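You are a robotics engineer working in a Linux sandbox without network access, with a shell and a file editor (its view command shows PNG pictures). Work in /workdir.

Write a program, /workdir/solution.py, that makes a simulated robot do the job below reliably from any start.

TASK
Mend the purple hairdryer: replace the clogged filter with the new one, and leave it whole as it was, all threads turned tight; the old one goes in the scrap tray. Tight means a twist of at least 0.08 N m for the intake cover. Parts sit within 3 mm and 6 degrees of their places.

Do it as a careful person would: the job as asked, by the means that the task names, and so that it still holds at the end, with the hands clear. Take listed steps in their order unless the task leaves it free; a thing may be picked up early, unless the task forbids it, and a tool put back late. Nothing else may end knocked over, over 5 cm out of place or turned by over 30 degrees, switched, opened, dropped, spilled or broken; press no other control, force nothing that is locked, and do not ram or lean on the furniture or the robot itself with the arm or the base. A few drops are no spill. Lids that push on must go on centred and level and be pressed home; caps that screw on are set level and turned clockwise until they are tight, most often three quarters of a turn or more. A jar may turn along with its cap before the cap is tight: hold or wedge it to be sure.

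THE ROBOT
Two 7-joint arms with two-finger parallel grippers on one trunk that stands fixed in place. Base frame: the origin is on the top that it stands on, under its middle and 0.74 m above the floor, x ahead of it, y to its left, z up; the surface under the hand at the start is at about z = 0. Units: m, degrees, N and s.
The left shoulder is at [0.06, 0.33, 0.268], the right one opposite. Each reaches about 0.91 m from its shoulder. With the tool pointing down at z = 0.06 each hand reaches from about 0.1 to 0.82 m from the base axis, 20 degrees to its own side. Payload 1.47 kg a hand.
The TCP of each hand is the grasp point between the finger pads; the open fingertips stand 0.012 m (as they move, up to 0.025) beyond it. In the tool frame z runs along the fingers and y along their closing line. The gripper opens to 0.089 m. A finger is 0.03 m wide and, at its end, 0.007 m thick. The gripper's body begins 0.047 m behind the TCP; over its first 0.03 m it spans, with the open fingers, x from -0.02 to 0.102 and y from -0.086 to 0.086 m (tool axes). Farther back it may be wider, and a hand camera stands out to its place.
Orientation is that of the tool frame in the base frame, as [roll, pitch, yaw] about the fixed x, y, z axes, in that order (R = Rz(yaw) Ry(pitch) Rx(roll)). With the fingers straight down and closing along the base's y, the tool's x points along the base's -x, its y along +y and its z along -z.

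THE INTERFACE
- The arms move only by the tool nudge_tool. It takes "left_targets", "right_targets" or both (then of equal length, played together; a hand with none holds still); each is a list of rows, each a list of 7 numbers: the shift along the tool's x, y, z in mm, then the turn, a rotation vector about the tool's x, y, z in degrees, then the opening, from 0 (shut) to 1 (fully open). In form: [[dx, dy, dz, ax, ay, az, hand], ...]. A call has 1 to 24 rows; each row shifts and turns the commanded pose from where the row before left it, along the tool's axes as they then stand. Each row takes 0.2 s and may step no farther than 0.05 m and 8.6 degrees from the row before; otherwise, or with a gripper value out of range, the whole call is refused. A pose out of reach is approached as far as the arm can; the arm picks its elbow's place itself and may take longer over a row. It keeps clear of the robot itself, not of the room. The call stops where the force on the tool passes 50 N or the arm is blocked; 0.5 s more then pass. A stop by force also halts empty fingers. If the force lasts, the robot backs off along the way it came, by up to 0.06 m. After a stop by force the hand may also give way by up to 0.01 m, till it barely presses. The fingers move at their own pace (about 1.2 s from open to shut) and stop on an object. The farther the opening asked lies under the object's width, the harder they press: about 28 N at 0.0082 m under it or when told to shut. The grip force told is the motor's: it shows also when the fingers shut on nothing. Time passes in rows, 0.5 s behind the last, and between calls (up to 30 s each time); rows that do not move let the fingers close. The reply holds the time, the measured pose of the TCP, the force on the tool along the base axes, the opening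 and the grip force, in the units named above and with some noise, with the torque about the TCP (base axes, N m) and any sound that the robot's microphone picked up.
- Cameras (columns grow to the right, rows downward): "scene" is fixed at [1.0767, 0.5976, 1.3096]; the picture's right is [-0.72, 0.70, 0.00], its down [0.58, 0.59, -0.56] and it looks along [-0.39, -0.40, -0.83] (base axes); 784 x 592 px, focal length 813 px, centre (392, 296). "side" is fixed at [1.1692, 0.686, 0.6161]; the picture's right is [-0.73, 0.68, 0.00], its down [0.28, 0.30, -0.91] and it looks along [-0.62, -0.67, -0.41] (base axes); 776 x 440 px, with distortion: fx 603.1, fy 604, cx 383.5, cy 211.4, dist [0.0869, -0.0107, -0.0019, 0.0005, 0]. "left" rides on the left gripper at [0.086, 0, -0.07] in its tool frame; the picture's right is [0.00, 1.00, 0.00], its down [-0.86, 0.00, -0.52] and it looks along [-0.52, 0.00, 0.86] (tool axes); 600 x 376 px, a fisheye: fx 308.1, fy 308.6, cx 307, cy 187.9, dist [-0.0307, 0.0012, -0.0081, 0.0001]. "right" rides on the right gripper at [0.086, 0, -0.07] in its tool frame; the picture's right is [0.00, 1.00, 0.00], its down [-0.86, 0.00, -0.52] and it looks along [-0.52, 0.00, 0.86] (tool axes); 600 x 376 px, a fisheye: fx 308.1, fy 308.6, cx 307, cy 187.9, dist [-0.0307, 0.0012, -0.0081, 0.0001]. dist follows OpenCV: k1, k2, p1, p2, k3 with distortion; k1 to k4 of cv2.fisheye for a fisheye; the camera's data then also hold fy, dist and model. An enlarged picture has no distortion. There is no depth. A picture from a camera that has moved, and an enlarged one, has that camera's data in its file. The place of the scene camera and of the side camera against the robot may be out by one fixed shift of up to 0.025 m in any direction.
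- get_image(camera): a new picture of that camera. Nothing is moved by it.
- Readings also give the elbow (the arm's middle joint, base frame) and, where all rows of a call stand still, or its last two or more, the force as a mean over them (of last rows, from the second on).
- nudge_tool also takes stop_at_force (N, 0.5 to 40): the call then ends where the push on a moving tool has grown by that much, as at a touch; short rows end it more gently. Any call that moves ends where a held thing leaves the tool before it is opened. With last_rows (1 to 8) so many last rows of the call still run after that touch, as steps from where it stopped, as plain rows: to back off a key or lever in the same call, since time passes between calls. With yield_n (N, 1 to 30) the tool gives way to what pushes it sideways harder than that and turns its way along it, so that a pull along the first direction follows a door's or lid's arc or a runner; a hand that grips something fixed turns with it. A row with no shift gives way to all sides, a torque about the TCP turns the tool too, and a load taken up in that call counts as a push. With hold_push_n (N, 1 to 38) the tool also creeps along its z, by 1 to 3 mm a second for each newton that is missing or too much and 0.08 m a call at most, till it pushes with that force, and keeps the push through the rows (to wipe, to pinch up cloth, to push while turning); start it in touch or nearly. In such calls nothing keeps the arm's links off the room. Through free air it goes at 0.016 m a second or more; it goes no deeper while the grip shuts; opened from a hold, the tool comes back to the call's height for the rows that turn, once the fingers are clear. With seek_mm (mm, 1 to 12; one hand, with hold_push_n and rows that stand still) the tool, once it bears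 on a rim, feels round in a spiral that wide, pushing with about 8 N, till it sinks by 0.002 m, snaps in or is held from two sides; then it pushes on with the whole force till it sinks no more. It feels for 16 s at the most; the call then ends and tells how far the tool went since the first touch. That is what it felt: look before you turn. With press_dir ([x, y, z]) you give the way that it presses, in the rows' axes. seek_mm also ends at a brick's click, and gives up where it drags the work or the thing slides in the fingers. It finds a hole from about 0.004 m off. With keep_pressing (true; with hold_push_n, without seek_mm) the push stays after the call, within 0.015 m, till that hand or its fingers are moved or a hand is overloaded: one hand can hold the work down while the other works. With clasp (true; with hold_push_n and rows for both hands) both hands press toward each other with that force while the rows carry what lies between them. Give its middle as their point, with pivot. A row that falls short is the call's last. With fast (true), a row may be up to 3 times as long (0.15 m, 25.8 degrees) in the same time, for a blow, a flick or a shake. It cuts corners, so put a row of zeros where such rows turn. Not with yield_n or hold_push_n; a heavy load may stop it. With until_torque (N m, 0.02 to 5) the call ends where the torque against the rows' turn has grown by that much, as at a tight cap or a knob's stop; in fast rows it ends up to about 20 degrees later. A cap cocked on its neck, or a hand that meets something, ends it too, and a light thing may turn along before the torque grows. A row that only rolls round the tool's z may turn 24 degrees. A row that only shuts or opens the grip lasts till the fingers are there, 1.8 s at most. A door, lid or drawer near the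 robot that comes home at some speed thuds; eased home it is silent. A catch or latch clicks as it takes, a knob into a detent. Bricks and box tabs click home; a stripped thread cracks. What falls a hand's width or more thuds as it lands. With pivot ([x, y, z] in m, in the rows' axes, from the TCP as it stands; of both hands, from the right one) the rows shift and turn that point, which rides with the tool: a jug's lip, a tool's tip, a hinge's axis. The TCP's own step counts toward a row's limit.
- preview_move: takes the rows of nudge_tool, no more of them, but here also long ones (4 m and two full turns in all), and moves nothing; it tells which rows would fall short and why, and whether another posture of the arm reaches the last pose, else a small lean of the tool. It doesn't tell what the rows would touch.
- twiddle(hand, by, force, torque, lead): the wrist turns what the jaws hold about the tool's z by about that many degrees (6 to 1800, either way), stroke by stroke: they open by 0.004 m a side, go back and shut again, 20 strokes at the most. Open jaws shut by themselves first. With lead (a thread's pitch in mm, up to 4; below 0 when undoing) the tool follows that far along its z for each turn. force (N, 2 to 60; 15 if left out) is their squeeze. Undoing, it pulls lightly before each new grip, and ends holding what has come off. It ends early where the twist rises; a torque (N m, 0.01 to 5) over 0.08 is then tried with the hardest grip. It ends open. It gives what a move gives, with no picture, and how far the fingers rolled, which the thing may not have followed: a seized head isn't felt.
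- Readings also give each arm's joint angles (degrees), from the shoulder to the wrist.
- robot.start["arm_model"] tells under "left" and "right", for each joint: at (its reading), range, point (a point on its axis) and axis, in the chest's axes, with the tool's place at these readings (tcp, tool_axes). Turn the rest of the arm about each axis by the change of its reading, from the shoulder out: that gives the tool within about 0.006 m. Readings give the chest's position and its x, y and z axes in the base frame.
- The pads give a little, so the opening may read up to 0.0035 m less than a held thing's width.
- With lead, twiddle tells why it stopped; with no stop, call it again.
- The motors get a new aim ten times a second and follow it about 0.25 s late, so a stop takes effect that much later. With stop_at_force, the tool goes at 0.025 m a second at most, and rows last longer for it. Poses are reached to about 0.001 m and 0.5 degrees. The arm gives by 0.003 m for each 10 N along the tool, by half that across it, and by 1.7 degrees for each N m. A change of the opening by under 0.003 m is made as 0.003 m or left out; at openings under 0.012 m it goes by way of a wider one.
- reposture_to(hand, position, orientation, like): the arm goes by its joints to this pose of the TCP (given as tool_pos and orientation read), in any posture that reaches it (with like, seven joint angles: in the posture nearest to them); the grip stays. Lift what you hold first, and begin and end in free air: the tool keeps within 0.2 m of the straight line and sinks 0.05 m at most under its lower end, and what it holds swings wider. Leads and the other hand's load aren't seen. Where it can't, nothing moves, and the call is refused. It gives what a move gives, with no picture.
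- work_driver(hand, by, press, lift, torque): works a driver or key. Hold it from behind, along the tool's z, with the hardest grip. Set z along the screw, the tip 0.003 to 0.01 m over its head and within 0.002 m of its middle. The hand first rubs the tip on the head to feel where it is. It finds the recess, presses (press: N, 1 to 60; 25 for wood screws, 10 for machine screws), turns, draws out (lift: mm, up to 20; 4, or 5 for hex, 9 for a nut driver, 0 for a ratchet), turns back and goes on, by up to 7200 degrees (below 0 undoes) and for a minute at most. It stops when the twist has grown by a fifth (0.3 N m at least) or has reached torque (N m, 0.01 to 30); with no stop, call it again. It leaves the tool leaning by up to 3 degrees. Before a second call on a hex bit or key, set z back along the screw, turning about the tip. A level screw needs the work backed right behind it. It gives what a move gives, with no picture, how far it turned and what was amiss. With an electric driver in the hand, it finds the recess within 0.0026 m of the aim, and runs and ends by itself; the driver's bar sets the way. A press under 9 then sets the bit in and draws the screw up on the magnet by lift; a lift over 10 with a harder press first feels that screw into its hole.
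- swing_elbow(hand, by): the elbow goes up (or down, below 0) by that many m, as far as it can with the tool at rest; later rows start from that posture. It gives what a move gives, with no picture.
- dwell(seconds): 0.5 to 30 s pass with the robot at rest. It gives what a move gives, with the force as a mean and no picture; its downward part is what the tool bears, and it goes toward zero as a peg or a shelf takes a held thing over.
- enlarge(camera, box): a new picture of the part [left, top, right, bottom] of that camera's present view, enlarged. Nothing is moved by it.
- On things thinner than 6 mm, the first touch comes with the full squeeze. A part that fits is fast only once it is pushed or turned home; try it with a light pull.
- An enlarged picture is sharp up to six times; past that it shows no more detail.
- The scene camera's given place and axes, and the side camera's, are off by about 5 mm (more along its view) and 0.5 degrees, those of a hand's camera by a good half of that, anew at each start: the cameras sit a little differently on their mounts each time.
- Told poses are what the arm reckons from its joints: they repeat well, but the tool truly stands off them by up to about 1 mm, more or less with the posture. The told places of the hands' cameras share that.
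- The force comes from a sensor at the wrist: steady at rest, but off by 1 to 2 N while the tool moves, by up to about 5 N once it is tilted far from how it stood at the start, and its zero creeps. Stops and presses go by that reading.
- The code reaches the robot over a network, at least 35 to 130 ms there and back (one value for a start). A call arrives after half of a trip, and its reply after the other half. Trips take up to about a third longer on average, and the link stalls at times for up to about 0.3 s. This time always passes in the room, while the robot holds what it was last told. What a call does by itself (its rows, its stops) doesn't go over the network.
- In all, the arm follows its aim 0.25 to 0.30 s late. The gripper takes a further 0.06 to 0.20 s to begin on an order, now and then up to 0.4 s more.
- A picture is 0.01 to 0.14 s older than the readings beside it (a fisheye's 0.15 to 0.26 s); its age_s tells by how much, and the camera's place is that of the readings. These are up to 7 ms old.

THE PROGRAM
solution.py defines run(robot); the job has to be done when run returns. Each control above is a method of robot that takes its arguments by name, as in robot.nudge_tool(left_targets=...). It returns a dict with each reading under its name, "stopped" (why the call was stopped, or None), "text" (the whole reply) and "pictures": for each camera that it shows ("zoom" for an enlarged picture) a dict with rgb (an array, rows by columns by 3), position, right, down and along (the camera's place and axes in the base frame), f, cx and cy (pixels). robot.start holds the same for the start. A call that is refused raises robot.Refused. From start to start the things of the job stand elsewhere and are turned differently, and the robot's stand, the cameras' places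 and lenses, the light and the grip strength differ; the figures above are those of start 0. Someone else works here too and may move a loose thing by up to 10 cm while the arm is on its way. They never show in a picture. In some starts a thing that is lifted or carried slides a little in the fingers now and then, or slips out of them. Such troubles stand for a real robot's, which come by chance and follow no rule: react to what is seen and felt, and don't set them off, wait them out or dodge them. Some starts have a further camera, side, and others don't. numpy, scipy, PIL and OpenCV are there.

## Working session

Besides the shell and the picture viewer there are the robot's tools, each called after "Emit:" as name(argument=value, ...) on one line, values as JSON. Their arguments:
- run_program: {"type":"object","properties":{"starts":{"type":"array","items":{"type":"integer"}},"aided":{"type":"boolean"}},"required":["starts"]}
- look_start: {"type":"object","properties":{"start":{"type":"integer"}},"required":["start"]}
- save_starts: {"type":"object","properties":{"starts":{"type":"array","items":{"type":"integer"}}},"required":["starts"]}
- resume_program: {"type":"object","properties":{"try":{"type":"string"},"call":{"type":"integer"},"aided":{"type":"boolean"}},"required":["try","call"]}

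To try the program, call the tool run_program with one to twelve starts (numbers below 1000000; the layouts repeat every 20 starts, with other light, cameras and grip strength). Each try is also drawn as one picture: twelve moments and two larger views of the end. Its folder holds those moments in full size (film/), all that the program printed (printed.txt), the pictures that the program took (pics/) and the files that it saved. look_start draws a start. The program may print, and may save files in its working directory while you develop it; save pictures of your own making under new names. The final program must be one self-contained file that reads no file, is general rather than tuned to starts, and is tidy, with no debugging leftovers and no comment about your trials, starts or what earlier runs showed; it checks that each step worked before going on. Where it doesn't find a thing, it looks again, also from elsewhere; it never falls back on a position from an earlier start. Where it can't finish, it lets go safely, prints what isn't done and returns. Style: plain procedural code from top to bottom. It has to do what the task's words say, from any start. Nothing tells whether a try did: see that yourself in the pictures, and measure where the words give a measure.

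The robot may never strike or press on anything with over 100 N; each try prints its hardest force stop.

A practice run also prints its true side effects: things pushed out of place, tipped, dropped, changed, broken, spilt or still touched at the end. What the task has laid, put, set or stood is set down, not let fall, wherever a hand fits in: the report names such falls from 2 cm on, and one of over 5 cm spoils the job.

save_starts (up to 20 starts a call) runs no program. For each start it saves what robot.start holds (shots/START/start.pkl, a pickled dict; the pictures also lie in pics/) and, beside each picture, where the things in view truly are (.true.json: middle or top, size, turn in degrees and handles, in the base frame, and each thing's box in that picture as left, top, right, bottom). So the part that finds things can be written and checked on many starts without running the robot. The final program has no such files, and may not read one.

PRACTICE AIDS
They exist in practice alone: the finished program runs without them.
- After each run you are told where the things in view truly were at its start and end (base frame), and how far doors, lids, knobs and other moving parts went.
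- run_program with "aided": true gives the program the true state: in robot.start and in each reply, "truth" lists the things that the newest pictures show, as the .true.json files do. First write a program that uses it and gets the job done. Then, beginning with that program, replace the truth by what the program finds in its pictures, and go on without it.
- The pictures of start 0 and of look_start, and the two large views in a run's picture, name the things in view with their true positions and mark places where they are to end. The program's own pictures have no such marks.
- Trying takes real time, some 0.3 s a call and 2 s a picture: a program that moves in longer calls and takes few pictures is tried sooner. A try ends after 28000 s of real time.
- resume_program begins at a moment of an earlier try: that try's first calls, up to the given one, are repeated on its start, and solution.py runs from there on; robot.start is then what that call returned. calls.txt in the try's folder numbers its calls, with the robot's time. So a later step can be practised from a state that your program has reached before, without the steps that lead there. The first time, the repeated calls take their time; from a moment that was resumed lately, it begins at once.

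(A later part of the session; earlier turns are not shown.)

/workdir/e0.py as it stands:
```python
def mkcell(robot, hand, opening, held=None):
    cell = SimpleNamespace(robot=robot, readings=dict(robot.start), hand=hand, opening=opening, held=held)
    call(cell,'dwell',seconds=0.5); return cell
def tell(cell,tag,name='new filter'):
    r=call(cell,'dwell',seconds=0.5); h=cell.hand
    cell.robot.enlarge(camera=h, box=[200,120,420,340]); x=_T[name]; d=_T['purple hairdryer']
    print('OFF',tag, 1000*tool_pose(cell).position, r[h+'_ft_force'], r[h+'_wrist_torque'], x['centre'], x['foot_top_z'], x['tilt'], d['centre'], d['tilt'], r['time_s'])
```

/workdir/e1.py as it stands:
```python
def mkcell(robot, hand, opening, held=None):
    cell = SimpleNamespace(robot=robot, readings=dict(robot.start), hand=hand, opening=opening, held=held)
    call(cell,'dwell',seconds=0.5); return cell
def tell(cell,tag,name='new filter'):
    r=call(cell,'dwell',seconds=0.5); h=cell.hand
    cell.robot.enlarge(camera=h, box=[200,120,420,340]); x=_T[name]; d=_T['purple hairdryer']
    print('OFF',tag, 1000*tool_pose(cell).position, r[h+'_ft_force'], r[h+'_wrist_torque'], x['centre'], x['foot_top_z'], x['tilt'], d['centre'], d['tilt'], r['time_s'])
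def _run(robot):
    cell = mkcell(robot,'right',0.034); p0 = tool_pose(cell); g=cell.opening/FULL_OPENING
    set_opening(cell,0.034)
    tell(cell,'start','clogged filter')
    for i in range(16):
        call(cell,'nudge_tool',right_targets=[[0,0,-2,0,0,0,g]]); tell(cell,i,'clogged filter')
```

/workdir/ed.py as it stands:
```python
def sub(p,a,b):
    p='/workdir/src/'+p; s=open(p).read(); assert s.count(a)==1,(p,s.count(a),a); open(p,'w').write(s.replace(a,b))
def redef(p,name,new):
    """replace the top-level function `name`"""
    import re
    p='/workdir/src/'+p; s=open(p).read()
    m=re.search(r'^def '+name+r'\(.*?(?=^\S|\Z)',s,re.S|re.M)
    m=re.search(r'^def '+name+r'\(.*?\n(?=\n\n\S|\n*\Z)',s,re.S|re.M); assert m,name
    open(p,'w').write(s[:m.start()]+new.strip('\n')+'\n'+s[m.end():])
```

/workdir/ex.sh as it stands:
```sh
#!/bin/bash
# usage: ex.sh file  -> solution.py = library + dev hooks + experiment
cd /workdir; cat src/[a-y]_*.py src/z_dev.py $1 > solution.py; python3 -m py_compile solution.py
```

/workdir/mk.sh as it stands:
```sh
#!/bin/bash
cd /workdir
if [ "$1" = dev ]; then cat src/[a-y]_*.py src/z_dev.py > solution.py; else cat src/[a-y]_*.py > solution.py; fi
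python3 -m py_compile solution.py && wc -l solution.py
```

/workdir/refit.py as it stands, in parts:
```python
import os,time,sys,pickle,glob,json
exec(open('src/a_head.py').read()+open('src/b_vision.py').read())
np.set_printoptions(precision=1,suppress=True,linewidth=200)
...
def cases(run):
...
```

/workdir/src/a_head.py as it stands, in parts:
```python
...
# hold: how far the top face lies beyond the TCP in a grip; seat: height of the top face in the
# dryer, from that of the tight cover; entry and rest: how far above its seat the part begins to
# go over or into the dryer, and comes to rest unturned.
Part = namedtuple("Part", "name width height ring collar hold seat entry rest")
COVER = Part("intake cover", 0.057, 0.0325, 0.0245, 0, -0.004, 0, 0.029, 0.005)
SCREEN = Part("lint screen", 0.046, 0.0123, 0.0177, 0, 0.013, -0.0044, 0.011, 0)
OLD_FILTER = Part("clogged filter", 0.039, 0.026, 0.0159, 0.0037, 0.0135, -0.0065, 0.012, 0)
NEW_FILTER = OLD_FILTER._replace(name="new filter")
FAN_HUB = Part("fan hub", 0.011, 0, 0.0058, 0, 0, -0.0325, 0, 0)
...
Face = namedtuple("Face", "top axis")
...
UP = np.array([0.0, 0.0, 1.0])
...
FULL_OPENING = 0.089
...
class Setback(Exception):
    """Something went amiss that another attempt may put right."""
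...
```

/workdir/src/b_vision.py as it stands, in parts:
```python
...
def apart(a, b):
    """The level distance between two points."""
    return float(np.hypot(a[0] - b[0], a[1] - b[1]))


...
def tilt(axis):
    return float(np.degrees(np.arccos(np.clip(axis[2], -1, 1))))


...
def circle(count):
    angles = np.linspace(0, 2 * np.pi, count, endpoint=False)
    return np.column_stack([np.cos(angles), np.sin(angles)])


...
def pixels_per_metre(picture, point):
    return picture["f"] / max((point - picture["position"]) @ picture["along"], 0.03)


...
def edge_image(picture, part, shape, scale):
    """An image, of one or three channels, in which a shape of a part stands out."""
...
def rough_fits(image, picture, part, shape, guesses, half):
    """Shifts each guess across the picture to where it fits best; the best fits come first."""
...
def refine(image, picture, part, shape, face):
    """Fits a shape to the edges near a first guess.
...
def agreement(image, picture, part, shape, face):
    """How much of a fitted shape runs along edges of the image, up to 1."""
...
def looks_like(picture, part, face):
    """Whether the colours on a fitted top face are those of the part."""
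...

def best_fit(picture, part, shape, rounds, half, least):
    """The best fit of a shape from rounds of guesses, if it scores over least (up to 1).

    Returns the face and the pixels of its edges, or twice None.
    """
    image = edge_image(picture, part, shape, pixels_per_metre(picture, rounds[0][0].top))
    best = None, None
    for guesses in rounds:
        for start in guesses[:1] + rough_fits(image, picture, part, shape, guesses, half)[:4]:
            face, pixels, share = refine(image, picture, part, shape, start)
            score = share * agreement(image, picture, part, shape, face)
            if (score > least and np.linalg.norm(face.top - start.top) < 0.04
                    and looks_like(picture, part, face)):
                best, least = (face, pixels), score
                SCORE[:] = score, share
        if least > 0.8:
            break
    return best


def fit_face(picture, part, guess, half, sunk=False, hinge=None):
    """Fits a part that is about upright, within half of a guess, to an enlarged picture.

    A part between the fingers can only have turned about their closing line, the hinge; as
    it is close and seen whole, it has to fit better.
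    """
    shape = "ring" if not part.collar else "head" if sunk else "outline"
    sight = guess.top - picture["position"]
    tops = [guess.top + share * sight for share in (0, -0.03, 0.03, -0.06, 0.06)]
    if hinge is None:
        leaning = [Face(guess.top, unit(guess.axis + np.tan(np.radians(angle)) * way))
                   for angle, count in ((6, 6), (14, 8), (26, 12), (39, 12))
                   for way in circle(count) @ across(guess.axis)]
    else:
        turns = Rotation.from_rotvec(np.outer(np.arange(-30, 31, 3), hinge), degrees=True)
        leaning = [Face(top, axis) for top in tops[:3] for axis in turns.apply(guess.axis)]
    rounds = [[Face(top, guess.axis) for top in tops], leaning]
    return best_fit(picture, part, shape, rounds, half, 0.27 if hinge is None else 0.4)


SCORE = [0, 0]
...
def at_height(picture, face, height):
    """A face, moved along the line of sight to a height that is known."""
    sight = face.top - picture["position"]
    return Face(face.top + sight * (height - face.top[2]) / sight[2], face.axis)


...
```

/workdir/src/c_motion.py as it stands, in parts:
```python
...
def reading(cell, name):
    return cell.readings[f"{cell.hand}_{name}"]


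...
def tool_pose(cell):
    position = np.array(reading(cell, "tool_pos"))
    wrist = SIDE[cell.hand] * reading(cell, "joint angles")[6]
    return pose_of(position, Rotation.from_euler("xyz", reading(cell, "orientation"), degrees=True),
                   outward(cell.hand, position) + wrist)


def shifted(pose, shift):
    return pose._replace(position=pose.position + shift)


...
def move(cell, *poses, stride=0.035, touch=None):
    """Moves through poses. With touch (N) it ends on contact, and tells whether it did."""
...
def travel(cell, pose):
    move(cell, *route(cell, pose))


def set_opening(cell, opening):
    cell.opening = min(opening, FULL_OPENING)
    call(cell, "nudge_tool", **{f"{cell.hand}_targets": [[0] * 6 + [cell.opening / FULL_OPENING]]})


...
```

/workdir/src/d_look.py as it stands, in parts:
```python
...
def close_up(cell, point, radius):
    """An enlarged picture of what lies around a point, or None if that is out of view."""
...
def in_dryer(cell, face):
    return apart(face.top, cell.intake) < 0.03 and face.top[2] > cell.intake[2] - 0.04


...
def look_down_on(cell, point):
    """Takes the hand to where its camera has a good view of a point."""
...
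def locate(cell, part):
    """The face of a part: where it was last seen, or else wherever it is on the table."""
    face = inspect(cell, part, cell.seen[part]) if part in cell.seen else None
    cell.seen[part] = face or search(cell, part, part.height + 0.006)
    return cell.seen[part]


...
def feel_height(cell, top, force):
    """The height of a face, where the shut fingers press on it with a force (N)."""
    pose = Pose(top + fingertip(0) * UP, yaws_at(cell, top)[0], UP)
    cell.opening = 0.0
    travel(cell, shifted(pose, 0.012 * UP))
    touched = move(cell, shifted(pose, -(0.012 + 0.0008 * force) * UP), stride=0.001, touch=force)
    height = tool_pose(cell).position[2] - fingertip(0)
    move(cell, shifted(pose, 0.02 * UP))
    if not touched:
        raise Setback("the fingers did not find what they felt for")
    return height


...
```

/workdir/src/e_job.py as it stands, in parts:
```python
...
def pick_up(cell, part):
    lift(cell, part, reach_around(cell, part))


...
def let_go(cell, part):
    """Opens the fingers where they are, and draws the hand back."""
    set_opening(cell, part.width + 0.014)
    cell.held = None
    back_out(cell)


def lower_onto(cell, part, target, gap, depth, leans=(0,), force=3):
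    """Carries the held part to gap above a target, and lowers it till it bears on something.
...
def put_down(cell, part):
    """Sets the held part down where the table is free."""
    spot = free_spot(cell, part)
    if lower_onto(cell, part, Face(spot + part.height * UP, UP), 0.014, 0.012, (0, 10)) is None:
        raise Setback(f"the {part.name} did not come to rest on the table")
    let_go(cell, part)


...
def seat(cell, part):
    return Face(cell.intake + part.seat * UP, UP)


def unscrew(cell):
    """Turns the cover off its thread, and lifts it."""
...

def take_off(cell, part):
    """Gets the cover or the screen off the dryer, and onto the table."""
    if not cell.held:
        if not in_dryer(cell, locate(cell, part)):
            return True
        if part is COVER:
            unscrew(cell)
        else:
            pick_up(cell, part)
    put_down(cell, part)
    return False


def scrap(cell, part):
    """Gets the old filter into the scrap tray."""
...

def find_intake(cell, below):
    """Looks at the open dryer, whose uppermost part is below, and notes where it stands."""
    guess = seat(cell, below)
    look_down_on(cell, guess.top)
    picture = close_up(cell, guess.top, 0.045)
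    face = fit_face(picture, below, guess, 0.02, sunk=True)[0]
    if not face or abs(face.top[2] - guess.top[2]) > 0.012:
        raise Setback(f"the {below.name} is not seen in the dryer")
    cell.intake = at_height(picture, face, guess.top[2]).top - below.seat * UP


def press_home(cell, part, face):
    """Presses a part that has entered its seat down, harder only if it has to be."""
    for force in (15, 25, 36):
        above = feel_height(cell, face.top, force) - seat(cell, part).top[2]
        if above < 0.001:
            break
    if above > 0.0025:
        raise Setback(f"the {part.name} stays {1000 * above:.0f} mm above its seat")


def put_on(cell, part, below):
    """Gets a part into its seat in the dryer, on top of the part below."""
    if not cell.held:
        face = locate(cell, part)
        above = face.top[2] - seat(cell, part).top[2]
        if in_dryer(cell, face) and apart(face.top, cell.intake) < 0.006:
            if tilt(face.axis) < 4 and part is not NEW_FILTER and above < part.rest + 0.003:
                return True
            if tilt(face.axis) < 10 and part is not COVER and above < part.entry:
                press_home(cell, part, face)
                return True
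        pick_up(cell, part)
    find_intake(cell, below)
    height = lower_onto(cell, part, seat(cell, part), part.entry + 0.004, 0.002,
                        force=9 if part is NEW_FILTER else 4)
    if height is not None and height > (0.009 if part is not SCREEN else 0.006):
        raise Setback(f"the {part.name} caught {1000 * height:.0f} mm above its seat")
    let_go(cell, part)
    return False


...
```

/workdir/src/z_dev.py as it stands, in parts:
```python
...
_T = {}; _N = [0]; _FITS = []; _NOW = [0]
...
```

```bash
cd /workdir; grep -A14 "lowered new filter" runs/020_start1/printed.txt | grep -v preview | cut -c1-160; echo; grep -A6 -m1 "lowered new filter" runs/020_start3/printed.txt | cut -c1-160; echo; sed -n '/Done: unscrew/,/Done: lay/p' runs/020_start4/printed.txt | cut -c1-160
```

```text
    lowered new filter [551.6  64.3 182. ] None
    192 297s new filter [555.   60.8 187.2] tilt 21.9 n 122 q 0.35 T [553, 64, 171] tilt 1 err [ 2.  -3.2  3.2] 0.7s
    204 307s new filter [553.4  63.9 184.6] tilt 0.4 n 193 q 0.51 T [553, 64, 171] tilt 1 err [ 0.4 -0.1  0.6] 0.6s
    208 313s new filter [553.1  63.9 184. ] tilt 0.6 n 204 q 0.60 T [553, 64, 171] tilt 1 err [ 0.1 -0.1 -0. ] 0.4s
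    # 212 nudge_tool right [0.5628, 0.0576, 0.2014] F [-0.1, -0.3, -0.5] T [0.04, 0.02, -0.01] w 0.034 ['stopped in row 1 (right hand): the held thing left the 
  trying again: the fingers do not hold the new filter
    217 323s new filter [553.8  66.2 187.4] tilt 2.6 n 131 q 0.30 T [552, 65, 170] tilt 4 err [1.8 1.2 2.4] 0.7s

    lowered new filter [552.4  63.6 181.7] 2.3
    192 292s new filter [555.8  59.9 188.8] tilt 16.0 n 126 q 0.32 T [553, 64, 172] tilt 0 err [ 2.8 -4.1  3.8] 0.6s
    195 296s new filter [553.7  61.8 185.8] tilt 1.3 n 164 q 0.46 T [553, 64, 172] tilt 0 err [ 0.7 -2.2  0.8] 0.6s
    199 301s new filter [552.8  63.3 184.2] tilt 0.4 n 202 q 0.69 T [553, 64, 172] tilt 0 err [-0.2 -0.7 -0.8] 0.5s
    # 204 nudge_tool left [0.5563, 0.0583, 0.1989] F [-1.0, 0.2, -0.4] T [0.02, 0.04, -0.01] w 0.0392 ['TOUCH']
Stopped, because the new filter sits so tight that the dryer would come up with it.
    209 312s new filter [359.3 -53.8 254.3] tilt 15.8 n 263 q 0.50 T [360, -57, 243] tilt 16 err [-0.7  3.2 -8.7] 0.6s

Done: unscrew the intake cover
    98 178s lint screen [400.6 -99.1 184.5] tilt 0.4 n 88 q 0.97 T [400, -98, 178] tilt 0 err [ 0.6 -1.1  0.5] 0.2s
    101 179s lint screen [400.4 -98.8 183.8] tilt 0.3 n 90 q 0.99 T [400, -98, 178] tilt 0 err [ 0.4 -0.8 -0.2] 0.2s
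    105 184s lint screen [400.4 -98.9 183.3] tilt 0.6 n 90 q 0.99 T [400, -98, 178] tilt 0 err [ 0.4 -0.9 -0.7] 0.1s
    115 195s lint screen [ 456.7 -295.4  256.4] tilt 1.0 n 81 q 0.85 T [456, -295, 251] tilt 1 err [ 0.7 -0.4 -0.6] 0.1s
    118 198s lint screen [ 458.2 -294.7   35. ] tilt 0.3 n 90 q 0.98 T [458, -294, 30] tilt 0 err [ 0.2 -0.7 -1. ] 0.1s
    # 119 nudge_tool right [0.4573, -0.2943, 0.0465] F [0.2, 0.4, -0.1] T [-0.05, 0.03, -0.01] w 0.0451 ['TOUCH']
  trying again: the right hand touched something
    124 204s lint screen [ 457.1 -295.6  260. ] tilt 0.1 n 90 q 0.99 T [457, -295, 255] tilt 0 err [ 0.1 -0.6 -1. ] 0.1s
    127 208s lint screen [ 457.  -294.7   35.3] tilt 0.2 n 90 q 0.99 T [457, -294, 30] tilt 0 err [-0.  -0.7 -0.7] 0.1s
    # 128 nudge_tool right [0.4567, -0.2946, 0.0429] F [-0.2, 0.4, 0.0] T [-0.06, -0.02, -0.01] w 0.0448 ['TOUCH']
  trying again: the right hand touched something
    133 215s lint screen [ 457.3 -295.3  262.5] tilt 0.4 n 90 q 0.99 T [457, -295, 257] tilt 0 err [ 0.3 -0.3 -0.5] 0.1s
    136 219s lint screen [ 457.1 -294.7   35.3] tilt 0.2 n 90 q 0.99 T [457, -294, 30] tilt 0 err [ 0.1 -0.7 -0.7] 0.1s
    # 137 nudge_tool right [0.4569, -0.2947, 0.0404] F [0.3, 0.3, 2.2] T [-0.12, -0.06, -0.01] w 0.0448 ['TOUCH']
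  trying again: the right hand touched something
    142 225s lint screen [ 457.1 -295.1  264.9] tilt 0.1 n 90 q 0.99 T [457, -294, 259] tilt 0 err [ 0.1 -1.1 -0.1] 0.1s
    145 229s lint screen [ 457.1 -294.7   35.3] tilt 0.4 n 90 q 0.98 T [457, -294, 30] tilt 0 err [ 0.1 -0.7 -0.7] 0.2s
    # 146 nudge_tool right [0.4567, -0.2945, 0.0377] F [-0.2, 0.5, -0.4] T [-0.07, -0.02, -0.01] w 0.0448 ['TOUCH']
  trying again: the right hand touched something
    154 238s lint screen [184.9 -53.6 267.6] tilt 0.6 n 90 q 0.99 T [185, -53, 262] tilt 0 err [-0.1 -0.6 -0.4] 0.1s
    157 242s lint screen [185.7 -54.5  30.5] tilt 0.2 n 90 q 0.99 T [186, -54, 25] tilt 0 err [-0.3 -0.5 -0.5] 0.1s
    # 160 nudge_tool right [0.1859, -0.0548, 0.0316] F [-0.5, -0.3, 0.6] T [-0.06, 0.01, 0.01] w 0.0448 ['TOUCH']
    lowered lint screen [185.  -55.   16.3] 13.9
    165 250s lint screen [185.7 -54.3  20.3] tilt 0.6 n 86 q 0.94 T [186, -54, 14] tilt 0 err [-0.3 -0.3  0.3] 0.1s
Done: lift off the lint screen
    168 253s clogged filter None T [457, -294, 21] tilt 0 0.7s
    174 256s clogged filter None T [457, -294, 21] tilt 0 0.7s
    177 259s clogged filter [ 456.7 -294.6   34.6] tilt 0.4 n 280 q 0.87 T [457, -294, 21] tilt 0 err [-0.3 -0.6  0.6] 0.2s
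    180 262s clogged filter [ 456.7 -294.5   34.5] tilt 0.1 n 289 q 0.89 T [457, -294, 21] tilt 0 err [-0.3 -0.5  0.5] 0.2s
    184 267s clogged filter [ 456.8 -294.6   33.8] tilt 0.4 n 285 q 0.88 T [457, -294, 21] tilt 0 err [-0.2 -0.6 -0.2] 0.2s
    192 279s clogged filter [ 87.1 120.9 256. ] tilt 0.6 n 285 q 0.85 T [88, 122, 243] tilt 0 err [-0.9 -1.1 -0. ] 0.2s
    195 282s clogged filter [ 86.5 119.3  59.3] tilt 0.3 n 288 q 0.82 T [87, 120, 47] tilt 0 err [-0.5 -0.7 -0.7] 0.2s
    # 200 nudge_tool right [0.0894, 0.1214, 0.0438] F [0.0, 0.4, 0.0] T [-0.06, 0.01, -0.01] w 0.0392 ['TOUCH']
    lowered clogged filter [ 88. 120.  30.] -0.3
    205 297s clogged filter [ 88.9 121.   31.5] tilt 0.6 n 265 q 0.80 T [89, 122, 17] tilt 0 err [-0.1 -1.   1.5] 0.6s
Done: lay the clogged filter in the scrap tray
```

```bash
cd /workdir; ONLY="101 105 115 118" python3 - <<'E'
import refit,cv2,numpy as np
out=[]
for f,p,part,guess,half,sunk,old,tr,T in refit.cases('runs/020_start4'):
    if part.name=='lint screen' and len(out)<6: out.append(cv2.resize(p['rgb'],(520,520))); print(f, T['clogged filter']['centre'] if 'clogged filter' in T else None)
cv2.imwrite('m.png',np.vstack([np.hstack(out[:3]),np.hstack(out[3:6])])[...,::-1])
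E
sed -n 104,112p runs/020_start4/calls.txt
```

```text
runs/020_start4/pics/115_zoom None
runs/020_start4/pics/118_zoom None
runs/020_start4/pics/123_zoom [0.4, -0.098, 0.169]
runs/020_start4/pics/134_zoom [0.457, -0.295, 0.239]
runs/020_start4/pics/137_zoom [0.459, -0.294, 0.021]
runs/020_start4/pics/144_zoom [0.458, -0.295, 0.246]
104 184.1 s dwell
105 184.1 s enlarge
106 185.1 s nudge_tool
107 185.8 s nudge_tool
108 186.6 s nudge_tool
109 188.6 s nudge_tool
110 190.6 s nudge_tool
111 192.6 s nudge_tool
112 192.8 s preview_move
```

View /workdir/m.png

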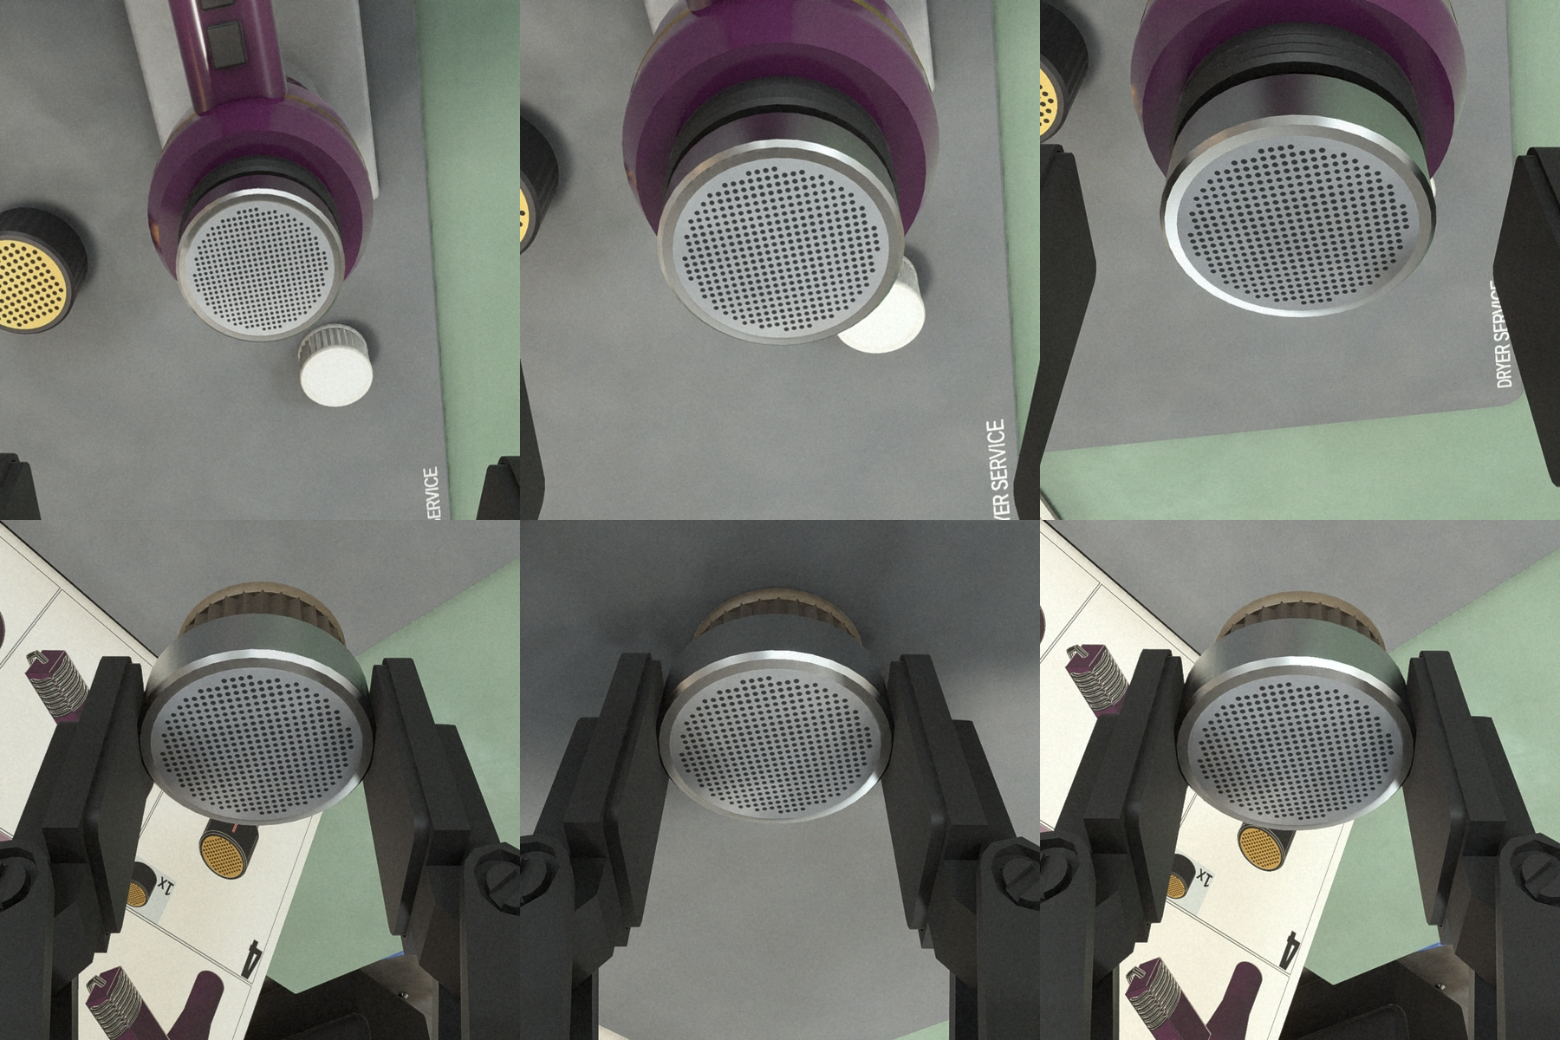

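```bash
cd /workdir; cat e0.py > e1.py; cat >> e1.py <<'E'
def _run(robot):
    cell = mkcell(robot,'right',0.06); p0 = tool_pose(cell)
    for under,stride in ((0.005,0.002),(0.005,0.025),(0.002,0.002),(0.0012,0.002),(0.008,0.002)):
        set_opening(cell,0.046-under); print('OFF grip',under,stride,reading(cell,'gripper_width'),reading(cell,'grasp_force'))
        move(cell, shifted(p0,0.02*UP), stride=stride)
        _T.pop('clogged filter',None); robot.get_image(camera='right'); robot.get_image(camera='scene')
        tell(cell,'up','clogged filter' if 'clogged filter' in _T else 'lint screen')
        move(cell, p0, stride=0.002); set_opening(cell,0.056); tell(cell,'down','lint screen')
E
./ex.sh e1.py
```

```text
(no output)
```

Emit:
resume_program(try="runs/020_start4", call=107, aided=true)

```text
start 4: the program ran to its end; ended at 243 s after 51 calls; force stops 0; side effects: none; picture: runs/021_start4/film.png
truly, at the start (base frame, m): new filter middle [0.511, -0.187, 0.021], turned 135.0 degrees; intake cover middle [0.401, -0.098, 0.173], turned 135.0 degrees; scrap top [0.087, 0.121, 0.004], turned 118.0 degrees; purple hairdryer middle [0.358, -0.055, 0.093], turned 135.0 degrees; dryer holder middle [0.37, -0.067, 0.07], turned 135.0 degrees; dryer service board middle [0.356, -0.187, 0.004], turned 135.0 degrees
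truly, at the end (base frame, m): new filter middle [0.511, -0.187, 0.021], turned 135.0 degrees; lint screen middle [0.4, -0.099, 0.178], turned 135.0 degrees; intake cover middle [0.345, -0.23, 0.024], turned -30.0 degrees; clogged filter middle [0.4, -0.098, 0.169], turned 135.0 degrees; scrap top [0.087, 0.121, 0.004], turned 118.0 degrees; purple hairdryer middle [0.357, -0.055, 0.093], turned 135.0 degrees; dryer holder middle [0.37, -0.067, 0.07], turned 135.0 degrees; dryer service board middle [0.356, -0.187, 0.004], turned 135.0 degrees; scrap tray middle [0.087, 0.121, 0.012], turned 118.0 degrees
```

```bash
cd /workdir; grep OFF runs/021_start4/printed.txt | cut -c1-200
```

```text
OFF grip 0.005 0.002 0.0451 16.6
OFF up [400.4 -99.3 216.1] [-0.2, 0.3, -0.4] [-0.04, -0.03, -0.01] [0.4, -0.098, 0.169] [0.156, 0.182] 0 [0.357, -0.055, 0.093] 0 193.7
OFF down [400.5 -99.4 196.3] [-0.1, 0.1, -0.3] [0.0, -0.02, -0.01] [0.4, -0.098, 0.178] [0.172, 0.184] 0 [0.357, -0.055, 0.093] 0 199.0
OFF grip 0.005 0.025 0.0451 16.7
OFF up [400.4 -99.3 216.1] [-0.1, 0.5, -0.2] [-0.07, -0.01, -0.01] [0.4, -0.098, 0.169] [0.156, 0.182] 0 [0.357, -0.055, 0.093] 0 203.2
OFF down [400.5 -99.6 196.3] [-0.2, 0.5, 0.1] [-0.07, -0.03, -0.01] [0.4, -0.098, 0.178] [0.172, 0.184] 0 [0.357, -0.055, 0.093] 0 208.5
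OFF grip 0.002 0.002 0.0451 16.2
OFF up [400.3 -99.7 216.1] [0.1, 0.4, -0.1] [-0.05, 0.02, -0.02] [0.4, -0.098, 0.169] [0.156, 0.182] 0 [0.357, -0.055, 0.093] 0 214.7
OFF down [400.7 -99.3 196.3] [0.4, 0.8, -0.4] [-0.11, 0.05, -0.01] [0.4, -0.098, 0.178] [0.172, 0.184] 0 [0.357, -0.055, 0.093] 0 220.2
OFF grip 0.0012 0.002 0.0451 0.9
OFF up [400.5 -99.4 216.2] [0.0, 0.4, -0.7] [-0.05, 0.0, -0.01] [0.4, -0.098, 0.169] [0.156, 0.182] 0 [0.357, -0.055, 0.093] 0 225.7
OFF down [400.4 -99.9 196.1] [-0.2, 0.5, 0.0] [-0.07, -0.02, 0.0] [0.4, -0.099, 0.178] [0.172, 0.184] 0 [0.357, -0.055, 0.093] 0 230.8
OFF grip 0.008 0.002 0.0451 21.2
OFF up [400.2 -99.7 215.7] [0.1, 0.4, -0.1] [-0.06, 0.01, -0.01] [0.4, -0.098, 0.169] [0.156, 0.182] 0 [0.357, -0.055, 0.093] 0 237.2
OFF down [400.6 -99.7 196.5] [0.0, 0.5, 0.0] [-0.07, 0.0, 0.0] [0.4, -0.099, 0.178] [0.172, 0.184] 0 [0.357, -0.055, 0.093] 0 242.7
```

```bash
cd /workdir; python3 - <<'E'
from ed import *
sub('a_head.py','''# dryer, from that of the tight cover; entry and rest: how far above its seat the part begins to
# go over or into the dryer, and comes to rest unturned.
Part = namedtuple("Part", "name width height ring collar hold seat entry rest")
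COVER = Part("intake cover", 0.057, 0.0325, 0.0245, 0, -0.004, 0, 0.029, 0.005)
SCREEN = Part("lint screen", 0.046, 0.0123, 0.0177, 0, 0.013, -0.0044, 0.011, 0)
OLD_FILTER = Part("clogged filter", 0.039, 0.026, 0.0159, 0.0037, 0.0135, -0.0065, 0.012, 0)
''','''# dryer, from that of the tight cover; entry and past: how far above its seat the part begins to
# go over or into the dryer, and is past every rim that it could catch on.
Part = namedtuple("Part", "name width height ring collar hold seat entry past")
COVER = Part("intake cover", 0.057, 0.0325, 0.0245, 0, -0.004, 0, 0.029, 0.0075)
SCREEN = Part("lint screen", 0.0455, 0.0123, 0.0177, 0, 0.013, -0.0044, 0.011, 0.005)
OLD_FILTER = Part("clogged filter", 0.039, 0.026, 0.0159, 0.0037, 0.0135, -0.0065, 0.012, 0.009)
''')
redef('b_vision.py','best_fit','''
def best_fit(picture, part, shape, rounds, half, least):
    """The best fit of a shape that scores over least (up to 1), from rounds of guesses.

    A later round has to do clearly better. Returns the face and the pixels of its edges, or
    twice None.
    """
    image = edge_image(picture, part, shape, pixels_per_metre(picture, rounds[0][0].top))
    best = None, None
    for guesses in rounds:
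        for start in guesses[:1] + rough_fits(image, picture, part, shape, guesses, half)[:4]:
            face, pixels, share = refine(image, picture, part, shape, start)
            score = share * agreement(image, picture, part, shape, face)
            if (score > least and np.linalg.norm(face.top - start.top) < 0.04
                    and looks_like(picture, part, face)):
                best, least = (face, pixels), score
                SCORE[:] = score, share
        least += 0.12 if best[0] else 0
        if least > 0.9:
            break
    return best
''')
sub('b_vision.py',"0.27 if hinge is None else 0.4)","0.4 if hinge is not None else 0.2 if sunk else 0.27)")
sub('e_job.py','''    if lower_onto(cell, part, Face(spot + part.height * UP, UP), 0.014, 0.012, (0, 10)) is None:''',
'''    if lower_onto(cell, part, Face(spot + part.height * UP, UP), 0.026, 0.012, (0, 10)) is None:''')
redef('e_job.py','take_off','''
def take_off(cell, part):
    """Gets the cover or the screen off the dryer and onto the table, with nothing under it."""
    if not cell.held:
        face = locate(cell, part)
        if face.top[2] < part.height + 0.012:
            return True
        if part is COVER and in_dryer(cell, face):
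            unscrew(cell)
        else:
            pick_up(cell, part)
    put_down(cell, part)
    return False
''')
redef('e_job.py','find_intake','''
def find_intake(cell, below, slack):
    """Notes where the open dryer stands, by its uppermost part, if that is off by over slack."""
    guess = seat(cell, below)
    picture = close_up(cell, guess.top, 0.045)
    face = picture and fit_face(picture, below, guess, 0.02, sunk=True)[0]
    if not face or abs(face.top[2] - guess.top[2]) > 0.012:
        raise Setback(f"the {below.name} is not seen in the dryer")
    top = at_height(picture, face, guess.top[2]).top
    if apart(top, cell.intake) > slack:
        cell.intake = top - below.seat * UP
''')
redef('e_job.py','press_home','''
def press_home(cell, part):
    """Presses a part that has entered its seat down, harder only if it has to be."""
    for force in (15, 25, 36):
        above = feel_height(cell, seat(cell, part).top, force) - seat(cell, part).top[2]
        if above < 0.001:
            break
    if abs(above) > 0.0025:
        raise Setback(f"the {part.name} is felt {1000 * above:.0f} mm above its seat")
    cell.opening = FULL_OPENING
    move(cell, shifted(tool_pose(cell), 0.005 * UP))
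    if part is NEW_FILTER:
        find_intake(cell, part, 0)


def insert(cell, part):
    """Lowers the held part into its seat; if it catches on a rim, tries a little to each side."""
    for way in [(0, 0), *circle(6)[[0, 3, 1, 4, 2, 5]]]:
        target = Face(seat(cell, part).top + 0.0012 * np.array([*way, 0]), UP)
        height = lower_onto(cell, part, target, part.entry + 0.004, 0.002,
                            force=9 if part is NEW_FILTER else 4)
        if height is None or height < part.past:
            let_go(cell, part)
            return
        move(cell, shifted(tool_pose(cell), (part.entry + 0.004 - height) * UP), stride=0.005)
    raise Setback(f"the {part.name} keeps catching above its seat")
''')
redef('e_job.py','put_on','''
def put_on(cell, part, below):
    """Gets a part into its seat in the dryer, on top of the part below."""
    if not cell.held:
        face = locate(cell, part)
        above = face.top[2] - seat(cell, part).top[2]
        if in_dryer(cell, face) and apart(face.top, cell.intake) < 0.006:
            if part is COVER and tilt(face.axis) < 4 and above < part.past:
                return True
            if part is SCREEN and tilt(face.axis) < 4 and above < 0.0025:
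                return True
            if part is not COVER and tilt(face.axis) < 15 and above < part.entry:
                press_home(cell, part)
                return True
        pick_up(cell, part)
    look_down_on(cell, cell.intake)
    find_intake(cell, below, 0 if below is FAN_HUB else 0.0025)
    insert(cell, part)
    return False
''')
sub('d_look.py',"travel(cell, shifted(pose, 0.012 * UP))","travel(cell, shifted(pose, 0.015 * UP))")
E
./mk.sh dev; python3 refit.py all runs/020_start* | grep "new filter sunk" | cut -c1-140
```

```text
1321 solution.py
020 219 new filter sunk d=0.21 [551.9  63.5 184.9] tilt 0.7 n 126 q 0.34 sh 0.58 err [-1.1 -0.5  0.9] truetilt 1 0.7s
020 231 new filter sunk d=0.15 [553.4  63.9 184.6] tilt 0.4 n 193 q 0.51 sh 0.88 err [ 0.4 -0.1  0.6] truetilt 1 0.6s
020 236 new filter sunk d=0.12 [553.1  63.9 184. ] tilt 0.6 n 204 q 0.60 sh 0.93 err [ 0.1 -0.1 -0. ] truetilt 1 0.4s
020 245 new filter sunk d=0.19 [553.8  66.2 187.4] tilt 2.6 n 131 q 0.30 sh 0.60 err [1.8 1.2 2.4] truetilt 4 0.7s
020 269 new filter sunk d=0.20 [552.5  63.8 184.1] tilt 0.6 n 154 q 0.41 sh 0.71 err [ 0.5 -0.2  2.1] truetilt 0 0.6s
020 220 new filter sunk d=0.20 [ 366.9 -132.8  185.5] tilt 1.1 n 181 q 0.56 sh 0.83 err [-0.1  0.2  0.5] truetilt 1 0.6s
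020 242 new filter sunk d=0.20 [ 366.8 -132.9  183.1] tilt 0.5 n 186 q 0.57 sh 0.85 err [-0.2  0.1  1.1] truetilt 0 0.6s
020 217 new filter sunk d=0.20 [552.9  63.2 185.7] tilt 0.3 n 109 q 0.28 sh 0.50 err [-0.1 -0.8  0.7] truetilt 0 0.6s
020 221 new filter sunk d=0.15 [553.7  61.8 185.8] tilt 1.3 n 164 q 0.46 sh 0.75 err [ 0.7 -2.2  0.8] truetilt 0 0.6s
020 225 new filter sunk d=0.12 [552.8  63.3 184.2] tilt 0.4 n 202 q 0.69 sh 0.92 err [-0.2 -0.7 -0.8] truetilt 0 0.5s
020 265 new filter sunk d=0.20 [401.8 -98.6 187.3] tilt 0.7 n 181 q 0.53 sh 0.83 err [ 0.8 -0.6  1.3] truetilt 0 0.5s
020 289 new filter sunk d=0.20 [402.  -98.2 183.3] tilt 0.6 n 176 q 0.50 sh 0.80 err [ 1.  -0.2  1.3] truetilt 0 0.5s
020 217 new filter sunk d=0.20 [ 437.3 -132.6  183.4] tilt 1.0 n 172 q 0.55 sh 0.79 err [0.3 0.4 0.4] truetilt 0 0.6s
020 238 new filter sunk d=0.20 [ 437.7 -133.7  184.3] tilt 5.0 n 131 q 0.29 sh 0.60 err [ 0.7 -0.7  2.3] truetilt 0 0.6s
020 247 new filter sunk d=0.20 [ 438.3 -135.5  185. ] tilt 11.6 n 134 q 0.32 sh 0.63 err [ 1.3 -2.5  3. ] truetilt 0 0.6s
020 215 new filter sunk d=0.20 [ 402.7 -168.1  188.8] tilt 0.6 n 185 q 0.55 sh 0.85 err [ 0.7 -0.1  0.8] truetilt 1 0.5s
020 239 new filter sunk d=0.20 [ 402.5 -168.   183. ] tilt 0.5 n 187 q 0.56 sh 0.86 err [ 0.5 -0.   1. ] truetilt 0 0.5s
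```

```bash
cd /workdir; sed -i 's/0 if below is FAN_HUB else 0.0025)/0 if below is FAN_HUB else 0.003)/' src/e_job.py; ./mk.sh dev
```

```text
1321 solution.py
```

Emit:
run_program(starts=[3,5,8,9,10,11,12,13,14,15], aided=true)

```text
start 3: the program ran to its end; ended at 503 s after 321 calls; force stops 0; side effects: none; picture: runs/022_start3/film.png
truly, at the start (base frame, m): new filter middle [0.694, 0.079, 0.021], turned 180.0 degrees; intake cover middle [0.553, 0.064, 0.173], turned 180.0 degrees; scrap top [0.153, 0.134, 0.004], turned -149.0 degrees; purple hairdryer middle [0.492, 0.064, 0.093], turned 180.0 degrees
truly, at the end (base frame, m): lint screen middle [0.554, 0.064, 0.178], turned 66.0 degrees; intake cover middle [0.553, 0.064, 0.173], turned -174.0 degrees; clogged filter middle [0.154, 0.134, 0.017], turned 144.0 degrees; scrap top [0.153, 0.134, 0.004], turned -149.0 degrees

start 5: the program ran to its end; ended at 429 s after 269 calls; force stops 0; side effects: none; picture: runs/022_start5/film.png
truly, at the start (base frame, m): new filter middle [0.694, 0.079, 0.021], turned 180.0 degrees; intake cover middle [0.553, 0.064, 0.173], turned 180.0 degrees; scrap top [0.158, 0.095, 0.004], turned 144.0 degrees; purple hairdryer middle [0.492, 0.064, 0.093], turned 180.0 degrees; dryer holder middle [0.509, 0.064, 0.07], turned 180.0 degrees; scrap tray middle [0.158, 0.095, 0.012], turned 144.0 degrees
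truly, at the end (base frame, m): new filter middle [0.554, 0.064, 0.169], turned 175.0 degrees; lint screen middle [0.554, 0.064, 0.178], turned 153.0 degrees; intake cover middle [0.553, 0.065, 0.173], turned -171.0 degrees; clogged filter middle [0.156, 0.093, 0.017], turned 141.0 degrees; scrap top [0.158, 0.095, 0.004], turned 144.0 degrees

start 8: the program ran to its end; ended at 529 s after 368 calls; force stops 0; side effects: none; picture: runs/022_start8/film.png
truly, at the start (base frame, m): new filter middle [0.694, 0.079, 0.021], turned 180.0 degrees; intake cover middle [0.553, 0.064, 0.173], turned 180.0 degrees; scrap top [0.158, -0.005, 0.004], turned -153.0 degrees; purple hairdryer middle [0.492, 0.064, 0.093], turned 180.0 degrees; dryer holder middle [0.509, 0.064, 0.07], turned 180.0 degrees
truly, at the end (base frame, m): new filter middle [0.554, 0.064, 0.169], turned 68.0 degrees; lint screen middle [0.554, 0.064, 0.178], turned 65.0 degrees; intake cover middle [0.553, 0.064, 0.173], turned 142.0 degrees; clogged filter middle [0.161, -0.006, 0.017], turned 135.0 degrees; scrap top [0.158, -0.005, 0.004], turned -153.0 degrees

start 9: the program ran to its end; ended at 397 s after 252 calls; force stops 0; side effects: none; picture: runs/022_start9/film.png
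truly, at the start (base frame, m): new filter middle [0.476, -0.223, 0.021], turned 135.0 degrees; intake cover middle [0.366, -0.133, 0.173], turned 135.0 degrees; scrap top [0.064, 0.14, 0.004], turned 119.0 degrees; purple hairdryer middle [0.322, -0.09, 0.093], turned 135.0 degrees; dryer holder middle [0.335, -0.102, 0.07], turned 135.0 degrees; dryer leaflet middle [0.287, -0.58, 0.133], turned 135.0 degrees
truly, at the end (base frame, m): new filter middle [0.476, -0.223, 0.021], turned 135.0 degrees; lint screen middle [0.374, 0.095, 0.022], turned 163.0 degrees; intake cover middle [0.366, -0.286, 0.024], turned 2.0 degrees; clogged filter middle [0.375, 0.095, 0.013], turned 163.0 degrees; scrap top [0.064, 0.14, 0.004], turned 119.0 degrees; dryer leaflet middle [0.287, -0.58, 0.133], turned 135.0 degrees

start 10: the program ran to its end; ended at 472 s after 287 calls; force stops 0; side effects: none; picture: runs/022_start10/film.png
truly, at the start (base frame, m): new filter middle [0.694, 0.079, 0.021], turned 180.0 degrees; intake cover middle [0.553, 0.064, 0.173], turned 180.0 degrees; scrap top [0.172, 0.136, 0.004], turned -176.0 degrees; purple hairdryer middle [0.492, 0.064, 0.093], turned 180.0 degrees
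truly, at the end (base frame, m): new filter middle [0.553, 0.065, 0.169], turned 171.0 degrees; lint screen middle [0.554, 0.065, 0.178], turned 77.0 degrees; intake cover middle [0.553, 0.064, 0.173], turned 140.0 degrees; clogged filter middle [0.173, 0.134, 0.017], turned 148.0 degrees; scrap top [0.172, 0.136, 0.004], turned -176.0 degrees

start 11: the program ran to its end; ended at 458 s after 283 calls; force stops 0; side effects: none; picture: runs/022_start11/film.png
truly, at the start (base frame, m): new filter middle [0.694, 0.079, 0.021], turned 180.0 degrees; intake cover middle [0.553, 0.064, 0.173], turned 180.0 degrees; scrap top [0.155, -0.004, 0.004], turned -164.0 degrees; purple hairdryer middle [0.492, 0.064, 0.093], turned 180.0 degrees; dryer holder middle [0.509, 0.064, 0.07], turned 180.0 degrees
truly, at the end (base frame, m): new filter middle [0.554, 0.064, 0.169], turned 174.0 degrees; lint screen middle [0.553, 0.064, 0.178], turned -176.0 degrees; intake cover middle [0.553, 0.064, 0.173], turned 67.0 degrees; clogged filter middle [0.157, -0.005, 0.017], turned 135.0 degrees; scrap top [0.155, -0.004, 0.004], turned -164.0 degrees

start 12: the program ran to its end; ended at 462 s after 277 calls; force stops 0; side effects: none; picture: runs/022_start12/film.png
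truly, at the start (base frame, m): new filter middle [0.694, 0.079, 0.021], turned 180.0 degrees; intake cover middle [0.553, 0.064, 0.173], turned 180.0 degrees; scrap top [0.158, 0.167, 0.004], turned 161.0 degrees; purple hairdryer middle [0.491, 0.064, 0.093], turned 180.0 degrees; dryer holder middle [0.509, 0.064, 0.07], turned -180.0 degrees
truly, at the end (base frame, m): new filter middle [0.553, 0.063, 0.169], turned 172.0 degrees; lint screen middle [0.553, 0.063, 0.178], turned 74.0 degrees; intake cover middle [0.553, 0.064, 0.173], turned 154.0 degrees; clogged filter middle [0.157, 0.164, 0.017], turned -139.0 degrees; scrap top [0.158, 0.167, 0.004], turned 161.0 degrees

start 13: the program ran to its end; ended at 517 s after 400 calls; force stops 0; side effects: none; picture: runs/022_start13/film.png
truly, at the start (base frame, m): new filter middle [0.476, -0.223, 0.021], turned 135.0 degrees; intake cover middle [0.366, -0.134, 0.173], turned 135.0 degrees; scrap top [0.087, 0.168, 0.004], turned 144.0 degrees; purple hairdryer middle [0.322, -0.09, 0.093], turned 135.0 degrees; dryer service board middle [0.321, -0.223, 0.004], turned 135.0 degrees; dryer holder middle [0.335, -0.103, 0.07], turned 135.0 degrees
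truly, at the end (base frame, m): new filter middle [0.366, -0.133, 0.169], turned 155.0 degrees; lint screen middle [0.365, -0.133, 0.178], turned 134.0 degrees; intake cover middle [0.366, -0.133, 0.173], turned -179.0 degrees; clogged filter middle [0.084, 0.171, 0.017], turned 9.0 degrees; scrap top [0.087, 0.169, 0.004], turned 144.0 degrees; dryer leaflet middle [0.29, -0.573, 0.133], turned 135.0 degrees

start 14: the program ran to its end; ended at 460 s after 284 calls; force stops 0; side effects: none; picture: runs/022_start14/film.png
truly, at the start (base frame, m): new filter middle [0.547, -0.223, 0.021], turned 135.0 degrees; intake cover middle [0.436, -0.133, 0.173], turned 135.0 degrees; scrap top [0.126, 0.108, 0.004], turned 123.0 degrees; purple hairdryer middle [0.393, -0.09, 0.093], turned 135.0 degrees; dryer holder middle [0.405, -0.102, 0.07], turned 135.0 degrees
truly, at the end (base frame, m): new filter middle [0.437, -0.132, 0.169], turned 158.0 degrees; lint screen middle [0.437, -0.132, 0.178], turned 135.0 degrees; intake cover middle [0.437, -0.133, 0.173], turned -180.0 degrees; clogged filter middle [0.128, 0.109, 0.017], turned -171.0 degrees; scrap top [0.126, 0.108, 0.004], turned 123.0 degrees; dryer leaflet middle [0.361, -0.578, 0.133], turned 134.0 degrees

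start 15: the program ran to its end; ended at 535 s after 413 calls; force stops 0; side effects: none; picture: runs/022_start15/film.png
truly, at the start (base frame, m): new filter middle [0.547, -0.223, 0.021], turned 135.0 degrees; intake cover middle [0.436, -0.133, 0.173], turned 135.0 degrees; scrap top [0.135, 0.105, 0.004], turned 165.0 degrees; purple hairdryer middle [0.393, -0.09, 0.093], turned 135.0 degrees; dryer service board middle [0.391, -0.223, 0.004], turned 135.0 degrees; dryer holder middle [0.405, -0.102, 0.07], turned 135.0 degrees
truly, at the end (base frame, m): new filter middle [0.547, -0.223, 0.021], turned 135.0 degrees; lint screen middle [0.509, -0.337, 0.03], turned 123.0 degrees; intake cover middle [0.38, -0.309, 0.024], turned -55.0 degrees; clogged filter middle [0.51, -0.337, 0.021], turned 123.0 degrees; scrap top [0.135, 0.105, 0.004], turned 165.0 degrees; dryer leaflet middle [0.36, -0.574, 0.133], turned 135.0 degrees
```

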